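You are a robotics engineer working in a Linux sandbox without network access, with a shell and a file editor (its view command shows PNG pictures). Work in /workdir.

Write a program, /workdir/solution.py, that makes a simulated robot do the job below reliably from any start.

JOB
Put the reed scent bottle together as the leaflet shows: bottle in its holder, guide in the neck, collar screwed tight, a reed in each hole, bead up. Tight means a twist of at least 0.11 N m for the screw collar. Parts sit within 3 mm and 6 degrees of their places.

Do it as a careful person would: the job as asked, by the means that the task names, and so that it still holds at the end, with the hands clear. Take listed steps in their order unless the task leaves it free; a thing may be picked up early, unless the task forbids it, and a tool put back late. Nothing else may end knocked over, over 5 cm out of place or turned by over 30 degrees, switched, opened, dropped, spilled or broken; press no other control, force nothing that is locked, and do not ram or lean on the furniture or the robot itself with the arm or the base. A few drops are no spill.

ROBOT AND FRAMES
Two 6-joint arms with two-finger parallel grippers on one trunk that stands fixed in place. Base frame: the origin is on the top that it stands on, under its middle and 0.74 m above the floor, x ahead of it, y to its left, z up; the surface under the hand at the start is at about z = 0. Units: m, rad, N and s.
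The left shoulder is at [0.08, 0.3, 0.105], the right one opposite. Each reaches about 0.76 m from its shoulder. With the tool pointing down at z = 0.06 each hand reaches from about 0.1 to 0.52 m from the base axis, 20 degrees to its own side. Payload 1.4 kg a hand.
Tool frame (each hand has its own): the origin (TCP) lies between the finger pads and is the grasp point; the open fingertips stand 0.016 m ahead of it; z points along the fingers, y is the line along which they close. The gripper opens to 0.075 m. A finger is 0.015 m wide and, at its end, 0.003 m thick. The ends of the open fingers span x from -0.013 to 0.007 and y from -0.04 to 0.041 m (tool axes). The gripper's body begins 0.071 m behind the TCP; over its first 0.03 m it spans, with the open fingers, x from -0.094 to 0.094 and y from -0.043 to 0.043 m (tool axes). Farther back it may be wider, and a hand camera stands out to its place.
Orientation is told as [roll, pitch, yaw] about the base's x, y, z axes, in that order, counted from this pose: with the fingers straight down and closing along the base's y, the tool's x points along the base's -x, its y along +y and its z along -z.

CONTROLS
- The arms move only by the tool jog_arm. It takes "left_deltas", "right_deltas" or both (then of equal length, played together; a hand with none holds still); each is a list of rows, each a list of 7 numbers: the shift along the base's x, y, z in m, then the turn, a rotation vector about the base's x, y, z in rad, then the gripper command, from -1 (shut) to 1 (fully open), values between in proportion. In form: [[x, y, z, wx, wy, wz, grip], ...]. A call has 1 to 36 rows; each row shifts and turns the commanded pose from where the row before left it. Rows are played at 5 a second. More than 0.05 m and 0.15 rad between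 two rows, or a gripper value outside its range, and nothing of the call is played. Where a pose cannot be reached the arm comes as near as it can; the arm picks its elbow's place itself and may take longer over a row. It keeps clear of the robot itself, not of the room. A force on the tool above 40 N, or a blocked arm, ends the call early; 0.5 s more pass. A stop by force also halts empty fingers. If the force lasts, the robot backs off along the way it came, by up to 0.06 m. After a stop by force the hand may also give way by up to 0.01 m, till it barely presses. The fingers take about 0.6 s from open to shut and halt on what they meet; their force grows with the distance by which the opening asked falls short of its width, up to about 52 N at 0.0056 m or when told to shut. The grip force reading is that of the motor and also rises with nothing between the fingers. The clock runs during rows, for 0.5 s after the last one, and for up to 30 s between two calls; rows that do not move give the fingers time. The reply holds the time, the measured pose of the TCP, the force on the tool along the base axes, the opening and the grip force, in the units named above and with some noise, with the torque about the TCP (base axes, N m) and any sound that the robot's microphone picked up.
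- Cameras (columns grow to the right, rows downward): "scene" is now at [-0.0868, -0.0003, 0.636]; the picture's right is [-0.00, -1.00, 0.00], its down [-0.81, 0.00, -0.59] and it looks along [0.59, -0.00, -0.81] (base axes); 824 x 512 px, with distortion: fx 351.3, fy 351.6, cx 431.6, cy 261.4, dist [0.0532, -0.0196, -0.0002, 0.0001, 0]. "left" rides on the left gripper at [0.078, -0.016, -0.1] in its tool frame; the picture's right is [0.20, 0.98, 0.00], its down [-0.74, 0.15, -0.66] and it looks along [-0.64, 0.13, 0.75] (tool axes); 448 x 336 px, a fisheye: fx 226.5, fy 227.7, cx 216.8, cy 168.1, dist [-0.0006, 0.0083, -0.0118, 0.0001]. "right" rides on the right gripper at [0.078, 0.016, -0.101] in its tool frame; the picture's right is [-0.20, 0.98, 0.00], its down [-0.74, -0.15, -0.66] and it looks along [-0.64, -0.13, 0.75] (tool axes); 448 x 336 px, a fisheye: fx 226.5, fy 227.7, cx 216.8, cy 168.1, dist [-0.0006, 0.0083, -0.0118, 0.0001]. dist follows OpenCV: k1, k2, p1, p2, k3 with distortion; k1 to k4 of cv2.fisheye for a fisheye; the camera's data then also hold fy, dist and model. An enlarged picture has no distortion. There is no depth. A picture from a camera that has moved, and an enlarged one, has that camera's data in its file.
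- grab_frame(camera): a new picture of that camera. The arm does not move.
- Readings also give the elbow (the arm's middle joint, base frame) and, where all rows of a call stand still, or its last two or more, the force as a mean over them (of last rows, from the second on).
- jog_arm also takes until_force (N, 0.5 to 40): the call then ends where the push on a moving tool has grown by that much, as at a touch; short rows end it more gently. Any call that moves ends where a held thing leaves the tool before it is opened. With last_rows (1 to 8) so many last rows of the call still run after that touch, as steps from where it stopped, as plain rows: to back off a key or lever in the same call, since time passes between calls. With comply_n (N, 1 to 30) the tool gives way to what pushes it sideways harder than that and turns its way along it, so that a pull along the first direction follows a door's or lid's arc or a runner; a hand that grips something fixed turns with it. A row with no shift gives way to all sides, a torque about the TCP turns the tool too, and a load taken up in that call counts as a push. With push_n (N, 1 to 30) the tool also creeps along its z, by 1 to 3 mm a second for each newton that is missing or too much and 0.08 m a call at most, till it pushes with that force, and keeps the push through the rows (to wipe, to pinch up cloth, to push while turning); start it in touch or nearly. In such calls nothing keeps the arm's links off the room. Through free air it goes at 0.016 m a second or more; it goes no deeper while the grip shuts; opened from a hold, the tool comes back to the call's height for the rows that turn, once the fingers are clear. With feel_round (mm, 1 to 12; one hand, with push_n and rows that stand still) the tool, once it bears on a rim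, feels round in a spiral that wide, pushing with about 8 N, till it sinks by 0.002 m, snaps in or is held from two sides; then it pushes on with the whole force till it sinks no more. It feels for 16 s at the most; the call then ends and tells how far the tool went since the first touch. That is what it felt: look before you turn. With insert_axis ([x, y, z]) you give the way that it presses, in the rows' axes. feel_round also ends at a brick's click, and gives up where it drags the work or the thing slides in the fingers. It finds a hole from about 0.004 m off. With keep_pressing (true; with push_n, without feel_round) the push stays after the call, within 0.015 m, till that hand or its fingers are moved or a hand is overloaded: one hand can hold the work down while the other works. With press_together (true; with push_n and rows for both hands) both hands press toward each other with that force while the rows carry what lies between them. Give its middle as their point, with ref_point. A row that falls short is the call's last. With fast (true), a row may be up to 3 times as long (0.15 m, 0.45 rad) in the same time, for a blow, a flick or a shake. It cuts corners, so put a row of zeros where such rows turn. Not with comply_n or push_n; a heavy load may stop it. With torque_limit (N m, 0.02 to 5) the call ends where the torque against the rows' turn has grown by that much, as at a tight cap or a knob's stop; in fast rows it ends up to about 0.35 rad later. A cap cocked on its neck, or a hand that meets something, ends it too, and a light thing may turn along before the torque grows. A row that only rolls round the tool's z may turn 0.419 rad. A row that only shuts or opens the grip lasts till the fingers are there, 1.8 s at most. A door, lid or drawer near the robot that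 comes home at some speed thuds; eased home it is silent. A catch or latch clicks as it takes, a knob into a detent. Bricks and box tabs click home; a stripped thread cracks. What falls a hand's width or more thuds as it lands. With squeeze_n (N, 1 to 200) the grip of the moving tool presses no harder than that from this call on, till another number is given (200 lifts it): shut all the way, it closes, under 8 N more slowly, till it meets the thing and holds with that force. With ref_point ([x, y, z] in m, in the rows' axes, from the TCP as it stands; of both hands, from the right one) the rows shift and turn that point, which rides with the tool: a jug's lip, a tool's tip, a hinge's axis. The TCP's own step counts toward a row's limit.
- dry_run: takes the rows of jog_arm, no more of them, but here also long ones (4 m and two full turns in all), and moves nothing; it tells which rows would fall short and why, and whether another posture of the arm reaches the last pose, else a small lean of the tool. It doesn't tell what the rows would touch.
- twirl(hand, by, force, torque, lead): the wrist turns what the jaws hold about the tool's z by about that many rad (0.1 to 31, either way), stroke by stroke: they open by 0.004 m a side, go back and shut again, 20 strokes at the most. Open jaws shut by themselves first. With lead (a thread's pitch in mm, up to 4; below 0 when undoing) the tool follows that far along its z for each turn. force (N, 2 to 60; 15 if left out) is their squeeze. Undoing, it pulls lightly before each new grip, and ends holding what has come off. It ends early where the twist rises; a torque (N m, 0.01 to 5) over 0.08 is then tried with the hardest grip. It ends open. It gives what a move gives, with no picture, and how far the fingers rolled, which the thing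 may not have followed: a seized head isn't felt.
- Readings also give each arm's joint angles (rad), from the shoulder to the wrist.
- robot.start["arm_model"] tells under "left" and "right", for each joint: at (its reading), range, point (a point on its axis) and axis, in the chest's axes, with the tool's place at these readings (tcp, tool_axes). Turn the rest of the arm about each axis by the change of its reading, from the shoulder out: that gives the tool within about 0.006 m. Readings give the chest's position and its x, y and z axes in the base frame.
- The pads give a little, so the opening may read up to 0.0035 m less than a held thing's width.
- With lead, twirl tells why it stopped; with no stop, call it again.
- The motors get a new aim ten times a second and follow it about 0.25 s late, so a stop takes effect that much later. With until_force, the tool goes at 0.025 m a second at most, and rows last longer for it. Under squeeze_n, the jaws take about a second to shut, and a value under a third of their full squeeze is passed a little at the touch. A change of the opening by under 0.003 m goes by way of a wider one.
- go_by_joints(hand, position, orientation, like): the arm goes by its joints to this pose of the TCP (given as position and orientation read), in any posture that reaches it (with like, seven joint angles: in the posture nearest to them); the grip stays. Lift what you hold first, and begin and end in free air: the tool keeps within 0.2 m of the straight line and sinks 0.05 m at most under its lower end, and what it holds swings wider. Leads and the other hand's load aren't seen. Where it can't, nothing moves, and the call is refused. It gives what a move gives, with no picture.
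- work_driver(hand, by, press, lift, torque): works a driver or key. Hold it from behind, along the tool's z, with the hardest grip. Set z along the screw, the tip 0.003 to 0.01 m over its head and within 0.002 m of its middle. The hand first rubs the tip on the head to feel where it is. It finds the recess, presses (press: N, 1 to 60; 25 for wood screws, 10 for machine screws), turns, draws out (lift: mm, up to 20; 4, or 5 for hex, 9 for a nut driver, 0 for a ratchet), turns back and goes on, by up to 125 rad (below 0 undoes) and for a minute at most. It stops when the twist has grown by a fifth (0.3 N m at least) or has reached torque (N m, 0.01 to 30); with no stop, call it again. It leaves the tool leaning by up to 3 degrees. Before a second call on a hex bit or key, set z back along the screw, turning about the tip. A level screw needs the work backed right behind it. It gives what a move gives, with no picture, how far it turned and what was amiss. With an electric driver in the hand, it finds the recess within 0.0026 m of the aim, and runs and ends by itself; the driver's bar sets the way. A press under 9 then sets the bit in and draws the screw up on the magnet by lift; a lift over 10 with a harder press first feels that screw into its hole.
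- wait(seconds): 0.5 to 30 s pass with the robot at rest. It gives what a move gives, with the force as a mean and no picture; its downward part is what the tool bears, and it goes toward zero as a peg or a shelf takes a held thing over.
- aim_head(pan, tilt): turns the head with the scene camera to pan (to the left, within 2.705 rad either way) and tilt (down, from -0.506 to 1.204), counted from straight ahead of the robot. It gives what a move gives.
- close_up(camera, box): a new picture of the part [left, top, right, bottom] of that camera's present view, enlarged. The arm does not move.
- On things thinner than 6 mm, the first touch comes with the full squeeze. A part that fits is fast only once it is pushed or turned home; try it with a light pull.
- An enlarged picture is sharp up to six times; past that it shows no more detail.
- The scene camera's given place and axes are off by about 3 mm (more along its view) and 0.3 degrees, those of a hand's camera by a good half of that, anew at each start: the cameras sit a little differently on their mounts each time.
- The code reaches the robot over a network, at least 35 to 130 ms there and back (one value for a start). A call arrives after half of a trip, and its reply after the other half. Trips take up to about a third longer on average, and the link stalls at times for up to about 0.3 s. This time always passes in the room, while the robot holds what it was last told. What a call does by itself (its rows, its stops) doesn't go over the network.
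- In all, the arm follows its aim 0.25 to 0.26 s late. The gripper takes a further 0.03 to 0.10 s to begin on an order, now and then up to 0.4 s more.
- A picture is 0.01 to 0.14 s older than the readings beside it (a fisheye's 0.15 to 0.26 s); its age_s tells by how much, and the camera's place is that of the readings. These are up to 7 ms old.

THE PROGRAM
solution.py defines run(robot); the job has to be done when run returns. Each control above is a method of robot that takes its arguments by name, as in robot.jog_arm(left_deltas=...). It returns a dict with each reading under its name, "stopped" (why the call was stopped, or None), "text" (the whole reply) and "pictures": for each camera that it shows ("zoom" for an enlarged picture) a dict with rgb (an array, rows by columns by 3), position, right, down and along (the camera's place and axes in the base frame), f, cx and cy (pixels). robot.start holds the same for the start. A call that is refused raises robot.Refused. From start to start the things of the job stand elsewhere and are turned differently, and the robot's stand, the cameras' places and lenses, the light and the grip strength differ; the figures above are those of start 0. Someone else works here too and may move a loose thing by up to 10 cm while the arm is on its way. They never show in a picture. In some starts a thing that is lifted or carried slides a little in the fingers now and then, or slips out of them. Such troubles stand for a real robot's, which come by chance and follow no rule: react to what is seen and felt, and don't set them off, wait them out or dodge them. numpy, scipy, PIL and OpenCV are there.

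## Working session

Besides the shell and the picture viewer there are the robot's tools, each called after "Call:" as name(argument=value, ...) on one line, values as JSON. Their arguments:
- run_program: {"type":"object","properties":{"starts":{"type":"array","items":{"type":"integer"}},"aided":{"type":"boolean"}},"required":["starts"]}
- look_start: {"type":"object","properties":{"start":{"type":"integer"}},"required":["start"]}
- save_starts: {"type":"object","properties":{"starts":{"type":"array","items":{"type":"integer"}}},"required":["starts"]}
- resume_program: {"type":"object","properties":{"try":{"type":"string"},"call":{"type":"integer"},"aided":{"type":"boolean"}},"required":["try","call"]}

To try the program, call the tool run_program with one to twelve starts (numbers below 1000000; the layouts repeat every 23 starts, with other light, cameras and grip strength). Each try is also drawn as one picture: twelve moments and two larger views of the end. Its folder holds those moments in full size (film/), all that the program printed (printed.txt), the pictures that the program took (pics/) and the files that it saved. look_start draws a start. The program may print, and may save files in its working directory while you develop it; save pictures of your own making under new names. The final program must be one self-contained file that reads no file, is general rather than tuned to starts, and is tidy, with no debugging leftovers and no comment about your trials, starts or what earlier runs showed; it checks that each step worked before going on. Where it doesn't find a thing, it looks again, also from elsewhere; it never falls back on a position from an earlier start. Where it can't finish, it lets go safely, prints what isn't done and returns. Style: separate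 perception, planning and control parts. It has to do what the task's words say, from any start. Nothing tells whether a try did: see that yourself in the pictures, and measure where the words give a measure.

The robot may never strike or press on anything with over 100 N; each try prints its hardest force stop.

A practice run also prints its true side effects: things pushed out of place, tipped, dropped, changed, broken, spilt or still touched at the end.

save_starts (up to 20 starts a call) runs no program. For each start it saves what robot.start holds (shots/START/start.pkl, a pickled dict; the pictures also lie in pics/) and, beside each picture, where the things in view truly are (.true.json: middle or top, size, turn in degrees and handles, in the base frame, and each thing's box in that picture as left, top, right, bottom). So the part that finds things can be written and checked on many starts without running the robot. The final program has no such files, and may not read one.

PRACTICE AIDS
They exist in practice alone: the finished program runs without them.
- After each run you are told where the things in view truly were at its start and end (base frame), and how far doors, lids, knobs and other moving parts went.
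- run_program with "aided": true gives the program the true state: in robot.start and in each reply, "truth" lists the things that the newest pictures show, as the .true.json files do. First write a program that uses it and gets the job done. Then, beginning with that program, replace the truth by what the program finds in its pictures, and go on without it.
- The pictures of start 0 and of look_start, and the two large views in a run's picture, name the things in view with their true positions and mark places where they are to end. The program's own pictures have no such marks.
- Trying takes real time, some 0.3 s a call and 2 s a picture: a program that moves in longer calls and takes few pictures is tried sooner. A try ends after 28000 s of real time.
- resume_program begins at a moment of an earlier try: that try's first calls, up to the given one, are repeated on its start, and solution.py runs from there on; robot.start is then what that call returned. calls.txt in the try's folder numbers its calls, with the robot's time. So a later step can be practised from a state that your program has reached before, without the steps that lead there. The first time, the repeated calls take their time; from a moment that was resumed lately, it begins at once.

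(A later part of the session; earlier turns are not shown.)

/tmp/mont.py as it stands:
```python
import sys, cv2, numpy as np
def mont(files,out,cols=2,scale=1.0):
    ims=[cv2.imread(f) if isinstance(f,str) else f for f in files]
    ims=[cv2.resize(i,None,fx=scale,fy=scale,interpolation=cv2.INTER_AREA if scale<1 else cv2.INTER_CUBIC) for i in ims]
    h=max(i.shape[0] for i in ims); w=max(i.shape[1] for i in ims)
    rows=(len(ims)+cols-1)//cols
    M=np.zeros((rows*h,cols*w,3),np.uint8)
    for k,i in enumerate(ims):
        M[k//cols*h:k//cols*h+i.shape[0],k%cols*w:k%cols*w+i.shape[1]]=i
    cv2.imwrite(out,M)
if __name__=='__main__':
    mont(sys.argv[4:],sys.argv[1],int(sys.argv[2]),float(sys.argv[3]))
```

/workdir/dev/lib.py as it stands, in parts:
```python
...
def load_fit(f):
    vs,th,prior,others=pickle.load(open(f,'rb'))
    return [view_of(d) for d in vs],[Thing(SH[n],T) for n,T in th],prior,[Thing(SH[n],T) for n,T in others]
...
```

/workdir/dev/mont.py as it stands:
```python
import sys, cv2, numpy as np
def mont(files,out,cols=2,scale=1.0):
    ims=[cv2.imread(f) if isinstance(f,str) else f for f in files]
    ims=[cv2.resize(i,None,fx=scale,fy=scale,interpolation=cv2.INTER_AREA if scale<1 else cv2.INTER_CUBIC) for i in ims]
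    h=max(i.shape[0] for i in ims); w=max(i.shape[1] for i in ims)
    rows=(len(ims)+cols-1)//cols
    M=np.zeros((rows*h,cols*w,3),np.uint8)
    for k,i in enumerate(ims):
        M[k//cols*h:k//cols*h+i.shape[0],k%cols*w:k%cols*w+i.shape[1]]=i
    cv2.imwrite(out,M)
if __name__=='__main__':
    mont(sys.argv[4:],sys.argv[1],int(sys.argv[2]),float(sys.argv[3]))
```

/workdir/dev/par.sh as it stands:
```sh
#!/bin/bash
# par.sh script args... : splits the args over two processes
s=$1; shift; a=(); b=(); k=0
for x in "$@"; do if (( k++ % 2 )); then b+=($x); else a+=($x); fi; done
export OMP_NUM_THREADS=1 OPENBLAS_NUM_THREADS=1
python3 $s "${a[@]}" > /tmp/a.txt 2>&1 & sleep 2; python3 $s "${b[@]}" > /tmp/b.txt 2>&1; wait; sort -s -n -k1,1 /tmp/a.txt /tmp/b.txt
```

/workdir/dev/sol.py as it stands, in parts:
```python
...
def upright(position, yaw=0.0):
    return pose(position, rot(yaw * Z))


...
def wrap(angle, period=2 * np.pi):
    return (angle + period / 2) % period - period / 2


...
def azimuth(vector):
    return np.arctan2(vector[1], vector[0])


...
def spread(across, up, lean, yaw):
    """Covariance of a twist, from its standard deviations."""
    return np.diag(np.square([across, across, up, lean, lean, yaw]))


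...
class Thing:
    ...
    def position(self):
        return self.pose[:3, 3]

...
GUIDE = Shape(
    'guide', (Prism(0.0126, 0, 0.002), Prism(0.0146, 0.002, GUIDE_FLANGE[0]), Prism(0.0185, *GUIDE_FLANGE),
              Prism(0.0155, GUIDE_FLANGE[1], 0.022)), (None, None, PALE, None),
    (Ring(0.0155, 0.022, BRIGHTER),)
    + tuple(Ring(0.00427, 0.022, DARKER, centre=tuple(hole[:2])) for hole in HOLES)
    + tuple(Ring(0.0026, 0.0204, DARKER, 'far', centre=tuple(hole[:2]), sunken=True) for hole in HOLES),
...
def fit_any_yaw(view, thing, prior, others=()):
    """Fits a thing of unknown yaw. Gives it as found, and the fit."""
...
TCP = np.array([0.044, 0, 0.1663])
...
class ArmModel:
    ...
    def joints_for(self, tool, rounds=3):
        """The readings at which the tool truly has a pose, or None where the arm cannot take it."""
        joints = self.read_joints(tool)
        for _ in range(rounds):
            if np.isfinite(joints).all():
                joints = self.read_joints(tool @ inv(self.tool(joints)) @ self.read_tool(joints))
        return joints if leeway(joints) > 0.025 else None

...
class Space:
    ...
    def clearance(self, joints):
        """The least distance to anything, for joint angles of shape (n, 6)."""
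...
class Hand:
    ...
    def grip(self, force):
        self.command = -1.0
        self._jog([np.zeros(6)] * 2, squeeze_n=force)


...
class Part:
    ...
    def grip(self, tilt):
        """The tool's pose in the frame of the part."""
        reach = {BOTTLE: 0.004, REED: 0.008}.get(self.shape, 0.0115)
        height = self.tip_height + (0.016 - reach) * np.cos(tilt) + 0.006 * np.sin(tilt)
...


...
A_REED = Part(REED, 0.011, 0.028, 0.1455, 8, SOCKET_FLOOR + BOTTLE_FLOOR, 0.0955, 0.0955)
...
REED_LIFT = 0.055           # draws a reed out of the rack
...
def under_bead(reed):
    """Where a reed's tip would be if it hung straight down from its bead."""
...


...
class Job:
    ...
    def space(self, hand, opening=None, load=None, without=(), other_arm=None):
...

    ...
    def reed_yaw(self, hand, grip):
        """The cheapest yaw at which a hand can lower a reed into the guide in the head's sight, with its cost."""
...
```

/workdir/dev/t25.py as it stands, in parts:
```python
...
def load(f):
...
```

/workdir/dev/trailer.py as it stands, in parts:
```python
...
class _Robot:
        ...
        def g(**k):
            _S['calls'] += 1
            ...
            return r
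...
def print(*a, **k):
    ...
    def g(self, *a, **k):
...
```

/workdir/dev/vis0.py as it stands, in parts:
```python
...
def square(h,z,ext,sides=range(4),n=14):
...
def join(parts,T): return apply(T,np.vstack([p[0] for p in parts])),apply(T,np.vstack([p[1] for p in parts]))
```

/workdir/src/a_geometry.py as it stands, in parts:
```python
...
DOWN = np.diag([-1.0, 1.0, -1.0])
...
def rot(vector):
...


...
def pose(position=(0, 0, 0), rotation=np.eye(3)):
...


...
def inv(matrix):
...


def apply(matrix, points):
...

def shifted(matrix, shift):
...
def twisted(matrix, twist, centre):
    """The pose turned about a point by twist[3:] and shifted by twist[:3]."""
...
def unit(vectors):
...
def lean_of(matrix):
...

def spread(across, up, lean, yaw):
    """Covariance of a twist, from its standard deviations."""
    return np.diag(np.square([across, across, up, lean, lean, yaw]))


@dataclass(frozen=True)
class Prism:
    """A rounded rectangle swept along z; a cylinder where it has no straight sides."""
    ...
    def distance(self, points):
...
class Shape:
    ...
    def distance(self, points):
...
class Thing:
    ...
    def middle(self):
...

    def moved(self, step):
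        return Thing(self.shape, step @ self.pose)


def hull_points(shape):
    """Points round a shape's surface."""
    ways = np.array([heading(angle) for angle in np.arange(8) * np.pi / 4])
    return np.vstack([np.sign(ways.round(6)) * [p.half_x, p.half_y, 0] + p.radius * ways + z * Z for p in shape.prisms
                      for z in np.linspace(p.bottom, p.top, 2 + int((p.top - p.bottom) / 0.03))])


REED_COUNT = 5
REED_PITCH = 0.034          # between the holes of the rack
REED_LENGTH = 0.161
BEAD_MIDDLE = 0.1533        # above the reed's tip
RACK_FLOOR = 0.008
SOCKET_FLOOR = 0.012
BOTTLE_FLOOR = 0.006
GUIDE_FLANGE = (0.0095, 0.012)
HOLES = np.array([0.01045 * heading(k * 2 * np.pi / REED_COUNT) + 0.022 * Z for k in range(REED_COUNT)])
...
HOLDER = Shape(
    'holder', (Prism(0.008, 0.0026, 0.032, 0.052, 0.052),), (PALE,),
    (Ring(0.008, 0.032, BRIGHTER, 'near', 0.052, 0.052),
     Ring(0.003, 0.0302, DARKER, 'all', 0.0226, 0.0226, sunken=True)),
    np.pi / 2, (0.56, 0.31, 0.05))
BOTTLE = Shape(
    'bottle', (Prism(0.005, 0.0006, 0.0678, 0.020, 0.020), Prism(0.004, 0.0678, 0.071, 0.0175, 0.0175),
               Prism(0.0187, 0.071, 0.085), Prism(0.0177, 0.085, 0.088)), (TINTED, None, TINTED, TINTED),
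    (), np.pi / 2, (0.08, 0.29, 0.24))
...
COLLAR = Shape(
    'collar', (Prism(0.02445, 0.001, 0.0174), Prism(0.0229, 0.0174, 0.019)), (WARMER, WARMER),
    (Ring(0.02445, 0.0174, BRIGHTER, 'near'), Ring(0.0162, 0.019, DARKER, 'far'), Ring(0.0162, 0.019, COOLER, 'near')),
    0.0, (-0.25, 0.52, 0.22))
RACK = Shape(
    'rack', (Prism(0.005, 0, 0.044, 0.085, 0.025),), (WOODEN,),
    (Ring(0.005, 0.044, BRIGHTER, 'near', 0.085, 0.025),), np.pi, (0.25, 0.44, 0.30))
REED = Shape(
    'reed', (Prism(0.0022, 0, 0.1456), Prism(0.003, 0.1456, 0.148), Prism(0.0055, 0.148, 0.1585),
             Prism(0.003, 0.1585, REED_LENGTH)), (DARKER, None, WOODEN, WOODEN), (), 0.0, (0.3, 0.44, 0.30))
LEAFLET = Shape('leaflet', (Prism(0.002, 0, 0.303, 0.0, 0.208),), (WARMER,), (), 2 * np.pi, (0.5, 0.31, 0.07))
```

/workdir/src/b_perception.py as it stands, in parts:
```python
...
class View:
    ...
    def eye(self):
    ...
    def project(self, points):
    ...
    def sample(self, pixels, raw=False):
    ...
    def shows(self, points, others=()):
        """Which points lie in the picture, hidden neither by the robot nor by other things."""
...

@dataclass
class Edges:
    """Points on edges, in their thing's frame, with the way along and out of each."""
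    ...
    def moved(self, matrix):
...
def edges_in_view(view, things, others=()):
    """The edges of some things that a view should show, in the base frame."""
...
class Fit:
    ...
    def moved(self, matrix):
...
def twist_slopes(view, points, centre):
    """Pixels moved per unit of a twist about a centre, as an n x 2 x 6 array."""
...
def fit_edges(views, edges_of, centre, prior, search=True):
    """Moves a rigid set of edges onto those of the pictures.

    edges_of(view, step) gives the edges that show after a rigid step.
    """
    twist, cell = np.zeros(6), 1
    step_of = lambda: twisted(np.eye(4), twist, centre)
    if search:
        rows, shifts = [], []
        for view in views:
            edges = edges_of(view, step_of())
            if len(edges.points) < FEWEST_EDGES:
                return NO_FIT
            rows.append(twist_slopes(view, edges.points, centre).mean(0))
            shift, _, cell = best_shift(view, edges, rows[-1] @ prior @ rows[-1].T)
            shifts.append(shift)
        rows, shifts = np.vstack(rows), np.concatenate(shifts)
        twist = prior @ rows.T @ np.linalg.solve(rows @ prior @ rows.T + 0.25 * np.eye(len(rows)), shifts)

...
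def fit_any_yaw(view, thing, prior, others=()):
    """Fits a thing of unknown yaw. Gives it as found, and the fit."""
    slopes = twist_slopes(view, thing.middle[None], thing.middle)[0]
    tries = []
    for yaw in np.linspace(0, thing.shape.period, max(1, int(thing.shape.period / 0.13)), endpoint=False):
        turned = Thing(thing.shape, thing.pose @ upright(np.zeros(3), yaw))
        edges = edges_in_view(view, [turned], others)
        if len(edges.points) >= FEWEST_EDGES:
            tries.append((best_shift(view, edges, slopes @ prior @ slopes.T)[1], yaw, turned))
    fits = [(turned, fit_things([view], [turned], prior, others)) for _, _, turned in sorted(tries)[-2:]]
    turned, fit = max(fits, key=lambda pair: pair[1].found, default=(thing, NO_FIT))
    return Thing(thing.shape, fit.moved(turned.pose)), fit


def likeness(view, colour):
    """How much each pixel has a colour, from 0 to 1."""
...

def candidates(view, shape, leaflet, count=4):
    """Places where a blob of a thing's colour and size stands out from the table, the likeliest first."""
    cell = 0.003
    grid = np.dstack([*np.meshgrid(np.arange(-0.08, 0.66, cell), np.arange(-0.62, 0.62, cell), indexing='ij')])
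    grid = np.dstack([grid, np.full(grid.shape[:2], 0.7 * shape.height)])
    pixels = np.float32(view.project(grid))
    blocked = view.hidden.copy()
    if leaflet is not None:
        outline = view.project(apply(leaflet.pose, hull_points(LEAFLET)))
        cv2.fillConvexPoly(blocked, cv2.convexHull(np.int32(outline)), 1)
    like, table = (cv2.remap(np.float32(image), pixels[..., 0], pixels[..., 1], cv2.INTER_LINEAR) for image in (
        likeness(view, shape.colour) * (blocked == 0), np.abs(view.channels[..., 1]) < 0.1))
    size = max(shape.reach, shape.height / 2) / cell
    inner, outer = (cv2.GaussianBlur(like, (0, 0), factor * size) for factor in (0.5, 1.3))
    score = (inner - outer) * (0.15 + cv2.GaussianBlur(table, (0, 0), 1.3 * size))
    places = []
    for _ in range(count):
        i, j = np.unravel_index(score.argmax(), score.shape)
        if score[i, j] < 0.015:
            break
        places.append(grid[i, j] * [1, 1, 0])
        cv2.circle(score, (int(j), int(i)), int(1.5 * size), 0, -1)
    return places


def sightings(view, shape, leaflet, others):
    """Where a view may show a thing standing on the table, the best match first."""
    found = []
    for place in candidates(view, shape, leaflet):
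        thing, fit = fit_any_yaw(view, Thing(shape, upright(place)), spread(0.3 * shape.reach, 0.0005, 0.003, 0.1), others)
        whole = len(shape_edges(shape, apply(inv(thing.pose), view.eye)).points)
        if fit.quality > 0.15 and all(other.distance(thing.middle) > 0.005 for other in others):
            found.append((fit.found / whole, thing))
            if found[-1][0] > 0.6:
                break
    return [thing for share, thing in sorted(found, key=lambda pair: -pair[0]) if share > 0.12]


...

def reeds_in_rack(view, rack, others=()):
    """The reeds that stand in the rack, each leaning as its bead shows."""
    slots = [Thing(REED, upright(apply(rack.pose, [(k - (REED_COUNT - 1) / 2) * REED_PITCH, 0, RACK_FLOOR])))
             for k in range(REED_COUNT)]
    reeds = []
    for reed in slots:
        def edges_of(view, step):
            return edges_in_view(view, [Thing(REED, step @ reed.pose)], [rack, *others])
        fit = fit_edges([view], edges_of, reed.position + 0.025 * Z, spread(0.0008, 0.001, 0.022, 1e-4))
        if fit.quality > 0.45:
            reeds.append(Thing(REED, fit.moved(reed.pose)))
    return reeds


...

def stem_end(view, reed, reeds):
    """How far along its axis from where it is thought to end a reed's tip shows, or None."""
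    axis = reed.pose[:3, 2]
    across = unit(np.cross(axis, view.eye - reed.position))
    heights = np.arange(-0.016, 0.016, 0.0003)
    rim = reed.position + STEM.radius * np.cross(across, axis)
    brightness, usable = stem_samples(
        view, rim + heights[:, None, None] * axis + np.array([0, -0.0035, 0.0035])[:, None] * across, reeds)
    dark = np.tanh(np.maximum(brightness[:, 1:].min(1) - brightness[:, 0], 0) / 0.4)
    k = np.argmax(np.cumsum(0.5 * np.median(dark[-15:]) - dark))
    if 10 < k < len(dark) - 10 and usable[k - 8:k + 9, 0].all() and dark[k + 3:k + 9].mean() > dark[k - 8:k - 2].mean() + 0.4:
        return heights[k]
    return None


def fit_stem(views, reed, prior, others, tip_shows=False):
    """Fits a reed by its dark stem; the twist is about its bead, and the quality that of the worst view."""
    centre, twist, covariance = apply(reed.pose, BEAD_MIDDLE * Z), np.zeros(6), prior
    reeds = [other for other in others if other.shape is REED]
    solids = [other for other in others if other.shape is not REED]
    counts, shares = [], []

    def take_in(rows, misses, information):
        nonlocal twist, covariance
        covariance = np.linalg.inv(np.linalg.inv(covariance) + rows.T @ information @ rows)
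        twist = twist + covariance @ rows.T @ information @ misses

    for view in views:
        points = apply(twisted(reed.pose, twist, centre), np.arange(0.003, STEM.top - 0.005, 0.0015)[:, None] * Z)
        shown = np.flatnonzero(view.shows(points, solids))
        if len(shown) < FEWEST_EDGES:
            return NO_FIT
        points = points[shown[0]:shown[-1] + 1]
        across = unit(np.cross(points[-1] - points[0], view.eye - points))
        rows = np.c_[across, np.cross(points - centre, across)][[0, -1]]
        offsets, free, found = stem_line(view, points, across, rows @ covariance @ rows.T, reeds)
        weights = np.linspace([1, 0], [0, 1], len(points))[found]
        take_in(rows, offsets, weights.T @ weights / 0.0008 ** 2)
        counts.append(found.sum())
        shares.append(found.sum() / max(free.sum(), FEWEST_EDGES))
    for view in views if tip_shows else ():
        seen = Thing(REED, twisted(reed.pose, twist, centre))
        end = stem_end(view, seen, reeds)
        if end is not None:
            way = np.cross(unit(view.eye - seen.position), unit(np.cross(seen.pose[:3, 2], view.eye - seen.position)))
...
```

```bash
cd /workdir/dev; cat > t29.py <<'EOF'
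from lib import *
for r in sys.argv[1:]:
    fs=sorted(glob.glob(f'../runs/021_start{r}/dbg/*guide_views_of_guide.pkl')); out=[]; t=time.time(); n0=0
    for n in range(0,len(fs)-1,4):
      o=[]
      for f in fs[n:n+2]:
        views,(g,c),prior,others=load_fit(f)
        s,a=fit_any_yaw(views[0],g,spread(.001,.0005,.001,.08),others+[c]); o.append((wrap(s.yaw-g.yaw,GUIDE.period)*1000,a.quality,a.found)); n0+=1
      out.append('%4.0f/%4.0f(%.2f %.2f)'%(o[0][0],o[1][0],o[0][1],o[1][1]))
    print(r,'%.2fs'%((time.time()-t)/n0),' '.join(out))
EOF
./par.sh t29.py 16 8 9 14
```

```text
8 1.50s   -2/-545(0.96 0.30)   -3/   3(0.98 0.99)   -4/  -6(0.98 0.99)   14/  14(0.97 0.99)   14/  16(0.95 0.98)  -10/ -11(0.98 0.97)  -11/ -14(0.98 0.98)   22/  26(1.00 0.94)   42/  36(0.98 0.99)   41/  44(1.00 0.95)   39/  40(0.97 0.96)   38/  48(0.95 0.96)  -60/ -55(0.98 0.96)  -60/ -53(0.97 0.97) -102/ -88(0.94 0.94) -103/ -94(0.92 0.94) -102/ -94(0.95 0.95) -103/ -94(0.93 0.95) -101/ -95(0.96 0.90) -128/-115(0.88 0.95) -128/-113(0.91 0.92)
9 1.47s   -3/   1(0.92 0.98)  -48/ -45(0.95 0.98)  -48/ -45(0.92 0.98)  -50/ -43(0.93 0.99)   -0/   6(0.92 0.99)    3/  11(0.88 0.97)   -1/   8(0.92 0.97)    0/   7(0.92 0.99)    3/  10(0.89 0.99)   -1/   6(0.93 0.98)   -0/   7(0.94 0.99)   -2/   3(0.94 0.97)   -6/  -8(0.93 0.99)   -5/  -4(0.91 0.96)   45/  47(0.92 0.98)   43/  45(0.93 0.96)    9/   8(0.93 0.97)    7/  12(0.90 0.94)    7/  10(0.93 0.94)
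14 1.44s   -3/  31(0.96 0.93)   -3/  33(0.95 0.95)   -3/  26(0.98 0.95)  -19/  12(0.96 0.92)  -17/  14(0.95 0.95)  -22/  11(0.96 0.89)  -24/  17(0.98 0.86)  -23/  13(0.94 0.90)  -33/  -2(0.95 0.89)  -33/   3(0.96 0.89)  -33/   4(0.93 0.87)   33/  64(0.95 0.82)   31/  71(0.96 0.83)   32/  53(0.96 0.90)   12/  32(0.93 0.90)
16 1.42s    0/   3(0.96 0.98)   -0/   2(0.94 0.99)   -0/  -1(0.97 0.99)    1/  -2(0.95 0.99)   25/  23(0.96 0.99)   24/  24(0.95 0.99)   20/  23(0.96 0.99)   30/  31(0.97 0.97)   66/  67(0.95 0.98)   67/  66(0.96 0.99)  -18/ -18(0.95 0.98)  -17/ -18(0.96 0.99)  -18/ -17(0.99 0.99)  -17/ -18(0.96 0.98)  -47/ -46(0.98 0.98)  -47/ -47(0.97 0.98)  -40/ -40(0.95 0.97)  164/ 164(0.85 0.91)  163/ 164(0.86 0.81)  159/ 156(0.84 0.91)  136/ 131(0.85 0.88)  136/ 129(0.84 0.85)  130/ 131(0.80 0.87)  135/ 134(0.84 0.87)
```

```bash
cd /workdir; grep -v "fit \|stem " runs/021_start3/log.txt | cut -c1-260 | head -30; for r in 014_start3 019_start3; do echo == $r; grep -v "fit \|stem " runs/$r/log.txt | cut -c1-200 | head -22; done; grep -h "STOPPED" runs/0*/log.txt | cut -c1-250 | sort | uniq -c | sort -rn | head -20
```

```text
[4 15s] first_survey
[15 16s] leaflet [364. -78.   0.] 6.9
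[15 16s] holder [ 253.7 -133.4    0. ] 90.0
[15 16s] rack [ 204.4 -338.7   -0.1] -60.6
[15 16s] bottle [129.3 -18.   -0.1] 76.1
[15 16s] guide [ 84.  -88.   -0.1] 15.6
[15 16s] collar [199.8 126.1   0. ] -1.5
[15 16s] head [ 0.   0.  -0.7] 5 reeds
[17 16s] bottle right 0.0 1.3300728409325184 6.282783050803004 None
[17 16s] calibrate right
[22 42s] pick right bottle  
[25 50s] Trouble: the right camera does not show the bottle where it was.
[25 50s]    truth bottle [0.198, -0.024, 0.044] 68.0 0; guide [0.081, -0.085, 0.011] -20.0 0; reed [0.168, -0.278, 0.089] -38.0 2; reed [0.184, -0.307, 0.089] -61.0 1; reed [0.201, -0.335, 0.089] -61.0 0; reed [0.217, -0.366, 0.089] -61.0 1; reed [0.235, -0.39
[25 50s] recover
[26 52s] park right
[39 59s] bottle right 0.0 1.217279340362892 6.282779222090576 None
[39 59s] calibrate right
[39 59s] pick right bottle  
[47 88s]   line_up 2 calls [ 0.3 -0.6 -0.9 -5.6  1.5 -2.3] -> [-0.5  0.2  0.2 -1.1 -1.1 -0.3]
[48 90s]   grip width 49.7 force 42.9
[50 93s] put right bottle 
[51 96s] jog_arm STOPPED stopped in row 10 (right hand): the held thing left the tool; the commanded pose is now the measured one []
[51 96s] Trouble: the right arm stopped: stopped in row 10 (right hand): the held thing left the tool; the commanded pose is now the measured one.
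[51 96s]    truth bottle [0.275, 0.016, 0.025] 20.0 90; guide [0.081, -0.085, 0.011] -20.0 0; reed [0.168, -0.278, 0.089] -38.0 2; reed [0.184, -0.307, 0.089] -61.0 1; reed [0.201, -0.335, 0.089] -61.0 0; reed [0.217, -0.366, 0.089] -61.0 1; reed [0.235, -0.39
[51 96s] recover
[53 98s] park right
[70 119s] park left 
[71 127s] park right 
[75 133s] park left 
[76 140s] park right 
== 014_start3
[4 16s] first_survey
[13 17s] leaflet [364. -78.   0.] 6.9
[13 17s] holder [ 253.4 -133.4    0. ] 180.0
[13 17s] rack [ 204.  -338.4   -0.1] 119.4
[13 17s] bottle [129.4 -17.9  -0.1] 75.9
[13 17s] guide [ 83.8 -87.9  -0.1] 15.6
[13 17s] collar [199.6 126.1   0. ] -1.9
[13 17s] head [ 0.   0.  -0.8]
[15 17s] bottle right 0.0 1.3238699604844109 6.28313166328969
[15 17s] calibrate right
[19 42s] pick right bottle  
[28 59s]   line_up 3 calls [ 0.5 -1.4 -1.6 -5.1  4.1  1.1] -> [-0.7 -0.1 -0.8  0.3 10.   1.1]
[29 61s]   grip width 49.6 force 42.9
[31 64s] put right bottle 
[41 80s]   line_up 6 calls [  1.8   1.1   0.   13.7 -26.8  -0. ] -> [-0.2 -0.   0.  -3.  -0.4  4.1]
[43 81s]   line_up 1 calls [-0.6  0.5  0.  -2.5  5.2  4.5] -> [ 0.3 -0.2  0.  -5.7 -0.2 -2.4]
[44 81s]   line_up 0 calls [ 0.1 -0.2  0.  -5.7  3.  -0.9] -> [ 0.1 -0.2  0.  -5.7  3.  -0.9]
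[45 84s] dipped to [ 0.4  0.4 28.2] 16.163934729948057
[46 86s] sunk to [ 0.   0.4 12.2] 0.15999910335428094
[47 86s] seen at [-0.5  0.7 12.2] 0.18320470146309178
[49 91s] park right
[51 97s] left [ 0.   0.   0.   0.   0.   0.   0.   0.   0.   0.   0.   0.   0.   0.   0.   0.   0.   0.   0.   0.   0.   0.7 -0.4 -2.9  0.   0.   0. ] friction [ 6. 17. 16. 22. 21. 12.]
== 019_start3
[4 15s] first_survey
[15 16s] leaflet [364. -78.   0.] 6.9
[15 16s] holder [ 253.4 -133.4    0. ] 90.0
[15 16s] rack [ 204.3 -338.7   -0.2] -60.6
[15 16s] bottle [129.3 -18.   -0.1] 76.4
[15 16s] guide [ 83.9 -88.   -0.1] 15.6
[15 16s] collar [199.6 126.1   0. ] -2.0
[15 16s] head [ 0.   0.  -0.8] 5 reeds
[17 16s] end; wall 74 s, of it in calls 46 s
      1 [7 385s] twirl STOPPED the arm has no room for the strokes []
      1 [51 96s] jog_arm STOPPED stopped in row 10 (right hand): the held thing left the tool; the commanded pose is now the measured one []
      1 [5 358s] twirl STOPPED the arm has no room for the strokes []
      1 [3 332s] twirl STOPPED the arm has no room for the strokes []
      1 [15 401s] twirl STOPPED the twist at the wrist rose to the torque asked for []
      1 [1 303s] twirl STOPPED the arm has no room for the strokes []
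```

```bash
cd /workdir; ls runs/021_start3 runs/021_start3/film; grep -E "^(4[6-9]|5[0-3]) " runs/021_start3/moves.txt | cut -c1-250; sed -n 48,54p runs/021_start3/calls.txt | cut -c1-300; grep "^\[\(4[89]\|5[01]\) " runs/021_start3/log.txt | cut -c1-200; cat runs/021_start3/printed.txt | head -20
```

```text
runs/021_start3:
calls.txt
dbg
film
film.png
log.txt
moves.txt
pics
printed.txt
solution.py

runs/021_start3/film:
00_0s.png
01_20s.png
02_50s.png
03_70s.png
04_103s.png
05_119s.png
06_153s.png
07_181s.png
08_215s.png
09_238s.png
10_283s.png
11_300s.png
46 right 0 2 want [ 0.   3.3  0.   0.  -3.1  0. ] miss [ 0.2  2.8  0.5 -0.9 -2.  -0.2] bias [ 0.1  0.7  1.2 -0.9  2.6  0.4] fr [ 7.9 19.7 17.6 24.6 19.3 13. ] F [-0.8, -2.3, -0.6]
47 right 0 2 want [0.  3.2 0.  0.  0.  2.3] miss [ 3.1 -0.9  0.5 -0.6 -1.5  1.2] bias [ 0.1  0.9  1.2 -0.9  2.6  0.6] fr [ 7.9 19.8 17.6 24.6 19.3 13.2] F [-0.2, 0.0, -0.1]
49 right 0 7 want [  -0.2  -24.2 -147.8  172.     0.     0.2] miss [  1.2 -18.7 -10.2   8.    1.7   0.8] bias [ 0.1 -8.3 -2.9  1.9  2.6  0.6] fr [ 7.9 20.6 18.3 25.4 19.3 13.2] F [0.1, 0.8, -2.7]
48 90.0 s jog_arm
49 92.6 s jog_arm
50 92.7 s close_up
51 95.9 s jog_arm
52 96.8 s jog_arm
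53 97.6 s go_by_joints
54 103.1 s jog_arm
[48 90s]   grip width 49.7 force 42.9
[50 93s]   fit 032_bottle_measure_load q 0.84 n 68 [ 0.9 -0.2  0.   1.2  4.1  0.2] sd [0.1 0.1 0.2 2.8 2.5 5.1]
[50 93s]   fit 033_bottle_measure_load q 0.86 n 70 [ 0.9 -0.1  0.   0.6  4.4 -0.3] sd [0.1 0.1 0.2 3.3 2.6 5.3]
[50 93s] put right bottle 
[51 96s] jog_arm STOPPED stopped in row 10 (right hand): the held thing left the tool; the commanded pose is now the measured one []
[51 96s] Trouble: the right arm stopped: stopped in row 10 (right hand): the held thing left the tool; the commanded pose is now the measured one.
[51 96s]    truth bottle [0.275, 0.016, 0.025] 20.0 90; guide [0.081, -0.085, 0.011] -20.0 0; reed [0.168, -0.278, 0.089] -38.0 2; reed [0.184, -0.307, 0.089] -61.0 1; reed [0.201, -0.335, 0.089] -61.
[51 96s] recover
Trouble: the right camera does not show the bottle where it was.
Trouble: the right arm stopped: stopped in row 10 (right hand): the held thing left the tool; the commanded pose is now the measured one.
Trouble: the bottle is not to be seen.
Trouble: the bottle is not to be seen.
Trouble: the bottle is not to be seen.
Traceback (most recent call last):
  File "solution.py", line 2194, in run
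    try: MAIN(robot)
         ~~~~^^^^^^^
  File "solution.py", line 2096, in MAIN
    for part in PARTS: job.persist(job.fit_part,part)
                       ~~~~~~~~~~~^^^^^^^^^^^^^^^^^^^
  File "solution.py", line 2069, in persist
    raise Trouble(f'{TRIES} tries did not do')
<run_path>.Trouble: 5 tries did not do
```

```bash
cd /workdir/dev; cat >> lib.py <<'EOF'
def restore(path,robot=None):
    class U(pickle.Unpickler):
        def persistent_load(s,k): return getattr(sol,k)
    job=U(open(path,'rb')).load()
    for o in [job,job.head]+job.hands+[h.camera for h in job.hands]: o.robot=robot
    return job
EOF
cat > t30.py <<'EOF'
from lib import *
job=restore('../runs/021_start10/state_tight.pkl'); job.reeds=sorted(job.reeds,key=lambda r:r.position[1])[:3]; hand=job.hands[1]
print([r.position for r in job.reeds], job.things['leaflet'].position, job.guide_top)
for tilt in (.45,.6,.75,.9,1.05,1.2,1.35):
    print('tilt',tilt,'put',job.reed_yaw(hand,A_REED.grip(tilt)))
    for reed in job.reeds:
        sp=job.space(hand,A_REED.opening,without=[reed]); o=[]
        for y in azimuth(reed.position-hand.model.base)+np.arange(-2,2.1,.5):
            T=[upright(under_bead(reed)+l*Z,y)@A_REED.grip(tilt) for l in (0,REED_LIFT)]; Q=[hand.model.joints_for(t) for t in T]
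            o.append('   --   ' if any(q is None for q in Q) else '%.2f/%3.0f'%(min(map(leeway,Q)),1000*sp.clearance(np.array(Q)).min()))
        print('   ',*o)
EOF
python3 t30.py
```

```text
[array([ 0.2 , -0.42,  0.01]), array([ 0.21, -0.38,  0.01])] [ 0.45 -0.34  0.  ] [ 0.29 -0.23  0.11]
tilt 0.45 put (inf, 0.0)
       --       --       --    0.11/ 11 0.17/  8 0.11/ 10    --       --       --   
       --       --       --    0.08/  9 0.15/  9 0.08/  9    --       --       --   
tilt 0.6 put (np.float64(0.3734889379911267), np.float64(0.283052382286029))
       --       --       --    0.19/  9 0.29/  7 0.19/ 10    --       --       --   
       --       --       --    0.15/ 11 0.26/  9 0.15/  9    --       --       --   
tilt 0.75 put (np.float64(0.003710745067604151), np.float64(0.283052382286029))
       --       --       --    0.26/  6 0.41/  7 0.25/ 10    --       --       --   
       --       --       --    0.20/ 11 0.37/  9 0.20/  9    --       --       --   
tilt 0.9 put (np.float64(0.003484746963991147), np.float64(0.283052382286029))
       --       --       --    0.30/  2 0.49/ -1 0.29/ 10    --       --       --   
       --       --       --    0.21/ 11 0.44/ -4 0.20/  9    --       --       --   
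tilt 1.05 put (np.float64(0.0032872025005799047), np.float64(0.283052382286029))
       --       --       --    0.30/ -1 0.32/-20 0.28/  2    --       --       --   
       --       --       --    0.15/ 11 0.26/-25 0.14/ -4    --       --       --   
tilt 1.2 put (np.float64(0.0031556015344058686), np.float64(0.283052382286029))
       --       --       --    0.23/ -4 0.13/-33 0.21/ -7    --       --       --   
       --       --       --       --    0.08/-41    --       --       --       --   
tilt 1.35 put (np.float64(0.0031455413475498474), np.float64(0.283052382286029))
       --       --       --       --       --       --       --       --       --   
       --       --       --       --       --       --       --       --       --   
```

```bash
cd /workdir; cp -r src /workdir/dev/src_021; python3 - <<'EOF'
s=open('src/a_geometry.py').read()
s=s.replace('''def spread(across, up, lean, yaw):
    """Covariance of a twist, from its standard deviations."""
    return np.diag(np.square([across, across, up, lean, lean, yaw]))
''','''def lies(matrix):
    return lean_of(matrix) > np.pi / 4


def spread(across, up, lean, yaw):
    """Covariance of a twist, from its standard deviations."""
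    return np.diag(np.square([across, across, up, lean, lean, yaw]))


def turned_spread(covariance, rotation):
    both = np.kron(np.eye(2), rotation)
    return both @ covariance @ both.T
''')
s=s.replace('''@dataclass(frozen=True)
class Shape:''','''@dataclass(frozen=True, eq=False)
class Shape:''')
s=s.replace('''@dataclass
class Thing:''','''@dataclass(eq=False)
class Thing:''')
s=s.replace('''    def moved(self, step):
        return Thing(self.shape, step @ self.pose)

''','''    def moved(self, step):
        return Thing(self.shape, step @ self.pose)

    def turned(self, angle):
        """The thing turned about the upright line through its middle."""
        return Thing(self.shape, twisted(self.pose, np.r_[0, 0, 0, angle * Z], self.middle))


def on_table(shape, place, on_side=False):
    """A thing that stands or lies on the table with its middle over a place."""
    if not on_side:
        return Thing(shape, upright(place))
    half_width = max(prism.half_y + prism.radius for prism in shape.prisms)
    return Thing(shape, pose(place + half_width * Z + shape.height / 2 * Y, rot(np.pi / 2 * X)))

''')
s=s.rstrip('\n')+'''


@dataclass(frozen=True, eq=False)
class Part:
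    """How a part is held, and how it goes into its place."""
    shape: Shape
    width: float        # between the fingers
    slimmest: float     # the opening under which it is not held any more
    opening: float      # of the fingers as they come down round it
    tip_height: float   # of the fingertips over its foot
    reach: float        # from the TCP on to its axis
    squeeze: float
    seat: float         # height of its foot once it is set in place
    rim: float          # how far over its seat the close fit begins
    clear: float        # how far over its seat it is clear of what is there

    def grip(self, tilt):
        """The tool's pose in the frame of the part."""
        height = self.tip_height + (0.016 - self.reach) * np.cos(tilt) + 0.006 * abs(np.sin(tilt))
        return pose(height * Z, rot(-tilt * Y) @ DOWN) @ pose(-self.reach * Z)


NECK_TOP = SOCKET_FLOOR + BOTTLE.height
THREAD_PITCH = 0.003
THREAD_TURN = 4 * np.pi     # from the collar's seat till it is tight
THREAD_DEPTH = THREAD_PITCH * THREAD_TURN / (2 * np.pi)
THE_BOTTLE = Part(BOTTLE, 0.050, 0.045, 0.075, 0.040, 0.004, 45, SOCKET_FLOOR, 0.018, 0.020)
THE_GUIDE = Part(GUIDE, 0.031, 0.026, 0.052, 0.014, 0.0115, 20, NECK_TOP - GUIDE_FLANGE[0], 0.008, 0.0095)
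THE_COLLAR = Part(COLLAR, 0.049, 0.044, 0.068, 0.005, 0.0115, 25, NECK_TOP - 0.0055, 0.007, 0.018)
A_REED = Part(REED, 0.011, 0.002, 0.028, 0.1455, 0.008, 8, SOCKET_FLOOR + BOTTLE_FLOOR, 0.0955, 0.0955)
PARTS = (THE_BOTTLE, THE_GUIDE, THE_COLLAR)


class World:
    """What is known of the things."""

    def __init__(self):
        self.things = {}        # by shape, where each was last seen
        self.assembled = []     # the shapes that are in place
        self.reeds = []         # those still to be fetched
        self.placed = {}        # the reeds in the guide, by the number of their hole

    def __getitem__(self, shape):
        return self.things[shape]

    def others(self, *left_out):
        things = [*self.things.values(), *self.reeds, *self.placed.values()]
        return [thing for thing in things if thing not in left_out and thing.shape not in left_out]

    def note(self, seen):
        """Takes in where a thing is seen; what is in the holder or the guide goes along with it."""
        shape, before = seen.shape, self.things.get(seen.shape)
        if before is not None and (shape is HOLDER or shape is GUIDE and GUIDE in self.assembled):
            seen = Thing(shape, upright([*seen.position[:2], before.position[2]],
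                                        before.yaw + wrap(seen.yaw - before.yaw, shape.period)))
            step = seen.pose @ inv(before.pose)
            self.things.update({inner: self[inner].moved(step) for inner in self.assembled if shape is HOLDER})
            self.placed = {hole: reed.moved(step) for hole, reed in self.placed.items()}
        self.things[shape] = seen

    @property
    def guide_top(self):
        return apply(self[GUIDE].pose, GUIDE.height * Z)

    def hole(self, number):
        return apply(self[GUIDE].pose, HOLES[number])

    def reed_in(self, number):
        return Thing(REED, upright([*self.hole(number)[:2], A_REED.seat]))

    def is_racked(self, reed):
        return self[RACK].distance(apply(reed.pose, 0.015 * Z)) < 0


'''
open('src/a_geometry.py','w').write(s)

s=open('src/b_perception.py').read()
s=s.replace('''    """Fits a thing of unknown yaw. Gives it as found, and the fit."""
    slopes = twist_slopes(view, thing.middle[None], thing.middle)[0]
    tries = []
    for yaw in np.linspace(0, thing.shape.period, max(1, int(thing.shape.period / 0.13)), endpoint=False):
        turned = Thing(thing.shape, thing.pose @ upright(np.zeros(3), yaw))
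''','''    """Fits a thing of unknown yaw. Gives it as found, and the fit."""
    slopes = twist_slopes(view, thing.middle[None], thing.middle)[0]
    period, tries = 2 * np.pi if lies(thing.pose) else thing.shape.period, []
    for yaw in np.linspace(0, period, max(1, int(period / 0.13)), endpoint=False):
        turned = thing.turned(yaw)
''')
s=s.replace('''def candidates(view, shape, leaflet, count=4):
    """Places where a blob of a thing's colour and size stands out from the table, the likeliest first."""
    cell = 0.003
    grid = np.dstack([*np.meshgrid(np.arange(-0.08, 0.66, cell), np.arange(-0.62, 0.62, cell), indexing='ij')])
    grid = np.dstack([grid, np.full(grid.shape[:2], 0.7 * shape.height)])
    pixels = np.float32(view.project(grid))
    blocked = view.hidden.copy()
    if leaflet is not None:
        outline = view.project(apply(leaflet.pose, hull_points(LEAFLET)))
        cv2.fillConvexPoly(blocked, cv2.convexHull(np.int32(outline)), 1)
    like, table = (cv2.remap(np.float32(image), pixels[..., 0], pixels[..., 1], cv2.INTER_LINEAR) for image in (
        likeness(view, shape.colour) * (blocked == 0), np.abs(view.channels[..., 1]) < 0.1))
    size = max(shape.reach, shape.height / 2) / cell
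''','''def table_maps(view, images, leaflet, height, cell):
    """A grid over the table at a height, and what some images show there; zero where that is hidden."""
    grid = np.dstack([*np.meshgrid(np.arange(-0.08, 0.66, cell), np.arange(-0.62, 0.62, cell), indexing='ij')])
    grid = np.dstack([grid, np.full(grid.shape[:2], height)])
    pixels = np.float32(view.project(grid))
    blocked = view.hidden.copy()
    if leaflet is not None:
        cv2.fillConvexPoly(blocked, cv2.convexHull(np.int32(view.project(leaflet.hull))), 1)
    return grid, *(cv2.remap(np.float32(image * (blocked == 0)), pixels[..., 0], pixels[..., 1], cv2.INTER_LINEAR)
                   for image in images)


def candidates(view, shape, height, leaflet, count=4):
    """Places where a blob of a thing's colour and size stands out from the table, the likeliest first."""
    cell = 0.003
    grid, like, coloured = table_maps(
        view, [likeness(view, shape.colour), np.abs(view.channels[..., 1]) > 0.1], leaflet, 0.7 * height, cell)
    size = max(shape.reach, shape.height / 2) / cell
''')
s=s.replace('''    score = (inner - outer) * (0.15 + cv2.GaussianBlur(table, (0, 0), 1.3 * size))''','''    score = (inner - outer) * (1.15 - cv2.GaussianBlur(coloured, (0, 0), 1.3 * size))''')
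s=s.replace('''def sightings(view, shape, leaflet, others):
    """Where a view may show a thing standing on the table, the best match first."""
    found = []
    for place in candidates(view, shape, leaflet):
        thing, fit = fit_any_yaw(view, Thing(shape, upright(place)), spread(0.3 * shape.reach, 0.0005, 0.003, 0.1), others)
''','''def sightings(view, shape, on_side, leaflet, others):
    """Where a view may show a thing that stands or lies on the table, the best match first."""
    found = []
    for place in candidates(view, shape, 2 * on_table(shape, np.zeros(3), on_side).middle[2], leaflet):
        thing, fit = fit_any_yaw(view, on_table(shape, place, on_side), spread(0.3 * shape.reach, 0.0005, 0.003, 0.1), others)
''')
a=s.index('def reeds_in_rack'); b=s.index('def stem_end')
s=s[:a]+'''def reeds_in_rack(view, rack):
    """The reeds that stick in the rack, each leaning as its bead shows."""
    reeds = []
    for number in range(REED_COUNT):
        reed = Thing(REED, rack.pose @ pose([(number - (REED_COUNT - 1) / 2) * REED_PITCH, 0, RACK_FLOOR]))

        def edges_of(view, step):
            return edges_in_view(view, [reed.moved(step)], [rack])

        fit = fit_edges([view], edges_of, apply(reed.pose, 0.025 * Z), spread(0.0008, 0.001, 0.022, 0.022))
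        if fit.quality > 0.45:
            reeds.append(Thing(REED, fit.moved(reed.pose)))
    return reeds


STEM = REED.prisms[0]
STEM_STEP = 0.00015


def stem_samples(view, points, reeds=(), earlier=None):
    """The brightness at a grid of points, and where it can be used to find a stem.

    That is not on the robot, on other reeds or on what was dark in an earlier view from the same place.
    """
    pixels, sights = view.project(points), unit(points - view.eye)
    brightness = view.sample(pixels)[..., 0]
    usable = cv2.remap(view.hidden, *np.float32(pixels).transpose(2, 0, 1), cv2.INTER_NEAREST, borderValue=1) == 0
    for reed in reeds:
        axis, offset = reed.pose[:3, 2], view.eye - reed.position
        across = unit(np.cross(sights, axis))
        along = np.cross(sights, across)
        heights = along @ offset / (along @ axis)
        radii = np.where(heights > STEM.top, REED.reach, STEM.radius) + 0.0015
        usable &= (np.abs(across @ offset) > radii) | (np.abs(heights - REED_LENGTH / 2) > REED_LENGTH / 2 + 0.003)
    if earlier is not None:
        before, known = stem_samples(earlier, points)
        usable &= ~known | (before > np.percentile(brightness, 5) + 0.35)
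    return brightness, usable


def stem_line(view, points, across, covariance, reeds, earlier):
    """How far the two ends of a row of points lie beside a dark stem, given the covariance of that.

    Also tells for each point whether an edge of the stem could show there, and whether one did.
    """
    span = int((3.5 * np.sqrt(covariance.diagonal().max()) + 0.001) / STEM_STEP)
    inner, outer = int((STEM.radius - 0.0007) / STEM_STEP), int((STEM.radius + 0.0008) / STEM_STEP)
    offsets = STEM_STEP * np.arange(-span - outer, span + outer + 1)
    brightness, usable = stem_samples(view, points[:, None] + offsets[:, None] * across[:, None], reeds, earlier)
    brightness = cv2.blur(brightness, (5, 1))
    columns = outer + np.arange(2 * span + 1)
    free = np.array([usable[:, columns + side * outer] & usable[:, columns + side * inner] for side in (1, -1)])
    steps = np.array([brightness[:, columns + side * outer] - brightness[:, columns + side * inner] for side in (1, -1)])
    response = np.where(free, np.tanh(np.maximum(steps, 0) / 0.6), 0.15).mean(0)

    ends = np.dstack(np.meshgrid(*[np.arange(-span, span + 1, 1 + span // 60)] * 2)).reshape(-1, 2)
    rows, share = np.arange(len(points)), np.linspace(0, 1, len(points))
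    lines = span + np.int32(np.round(ends @ [1 - share, share]))
    odds = (ends @ np.linalg.inv(covariance / STEM_STEP ** 2 + np.eye(2)) * ends).sum(1)
    best = np.argmax(response[rows, lines].mean(1) - 0.006 * odds)
    free, steps = free[:, rows, lines[best]], steps[:, rows, lines[best]]
    return STEM_STEP * ends[best], free.any(0), (free & (steps > 0.2)).any(0) & ~(free & (steps < -0.1)).any(0)


'''+s[b:]
s=s.replace('''def fit_stem(views, reed, prior, others, tip_shows=False):
    """Fits a reed by its dark stem; the twist is about its bead, and the quality that of the worst view."""
    centre, twist, covariance = apply(reed.pose, BEAD_MIDDLE * Z), np.zeros(6), prior
''','''def fit_stem(views, reed, prior, others, earlier=(None, None), pivot=BEAD_MIDDLE, tip_shows=False):
    """Fits a reed by its dark stem; the twist is about a height on it, and the quality that of the worst view."""
    centre, twist, covariance = apply(reed.pose, pivot * Z), np.zeros(6), prior
''')
s=s.replace('''    for view in views:
        points = apply(twisted(reed.pose, twist, centre), np.arange''','''    for view, before in zip(views, earlier):
        points = apply(twisted(reed.pose, twist, centre), np.arange''')
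s=s.replace("rows @ covariance @ rows.T, reeds)\n","rows @ covariance @ rows.T, reeds, before)\n")
open('src/b_perception.py','w').write(s)
EOF
cd dev; cat > t26.py <<'EOF'
from lib import *
import re
rows=[]
for f in sorted(glob.glob('../runs/021_*/log.txt')):
    L=open(f).read().split('\n'); first=None
    for k,l in enumerate(L):
        if 'insert_reed' in l: first=None
        if 'stem_measure' in l and first is None: first=l.split()[3]
        if 'in hole' in l:
            name=L[k-1].split()[3]; views,(reed,),prior,others=load_fit(f[:-7]+'dbg/'+name+'.pkl'); early=load_fit(f[:-7]+'dbg/'+first+'.pkl')[0]
            g=[o for o in others if o.shape is GUIDE][0]; hid=[o for o in others if o is not g]+[reed]
            seen=[fit_any_yaw(v,g,spread(.001,up,.001,.08),hid)[0] for v,up in zip(views,(.0001,.0005))]; g=seen[0]
            early[1].pose=shifted(early[1].pose,seen[0].position-seen[1].position); views[1].pose=shifted(views[1].pose,seen[0].position-seen[1].position)
            fit=fit_stem(views,reed,prior,[o for o in others if o.shape is not REED],early); T=fit.moved(reed.pose)
            m=min((apply(inv(T),apply(g.pose,h)) for h in HOLES),key=lambda m:np.hypot(*m[:2]))
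            old=np.array(re.findall(r'hole \[([^\]]*)\]',l)[0].split(),float)
            rows.append((np.hypot(*old[:2]),1000*np.hypot(*m[:2])))
            if max(rows[-1])>1.3 or fit.quality<.8: print(f[8:-8],name,old,m*1000,'q %.2f'%fit.quality,fit.found)
rows=np.array(rows); print(len(rows),np.percentile(rows,[50,75,90,95],axis=0).T)
EOF
mv ../src/e_job.py /tmp/e_job_old.py; python3 t26.py
```

```text
021_start1 179_stem_measure_reed [-0.3 -0.7  8.4] [-0.6   0.39  8.41] q 0.62 42
021_start14 155_stem_measure_reed [-1.5  0.3  8.9] [-0.67  0.52  8.92] q 0.70 51
021_start16 176_stem_measure_reed [1.5 0.6 4.8] [-0.56 -0.04  4.78] q 1.00 67
021_start16 214_stem_measure_reed [-3.1 -0.5  8.2] [-0.66 -0.9   8.12] q 0.46 31
021_start16 230_stem_measure_reed [-2.8 -1.1  1.9] [-0.64 -1.07  1.84] q 0.48 34
021_start16 246_stem_measure_reed [0.3 0.7 4.7] [-0.67 -0.41  4.73] q 0.49 34
021_start22 162_stem_measure_reed [ 0.2  0.  12. ] [-0.17 -0.31 12.02] q 0.59 39
021_start22 181_stem_measure_reed [-0.9 -0.8  4.8] [-1.17 -0.59  4.78] q 0.95 70
021_start22 197_stem_measure_reed [ 0.7 -1.   6.2] [ 0.12 -0.41  6.24] q 0.69 51
021_start8 151_stem_measure_reed [-2.3 -2.2 10.6] [-0.81 -0.21 10.55] q 0.97 63
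021_start8 183_stem_measure_reed [-0.2  2.   9.8] [0.07 0.72 9.79] q 0.92 60
021_start8 199_stem_measure_reed [ 0.5  1.7 10. ] [0.07 0.46 9.95] q 0.98 65
021_start8 215_stem_measure_reed [0.3 1.7 8.7] [-0.13 -0.2   8.69] q 0.75 50
021_start8 234_stem_measure_reed [ 0.5  1.7 10. ] [ 0.33  0.11 10.05] q 1.00 65
021_start8 253_stem_measure_reed [1.1 2.  8.7] [0.27 0.02 8.7 ] q 0.94 62
021_start9 130_stem_measure_reed [-1.  -0.7  0.4] [-1.15 -1.51  0.25] q 1.00 71
48 [[0.88 1.21 1.84 2.75]
 [0.59 0.88 1.12 1.27]]
```

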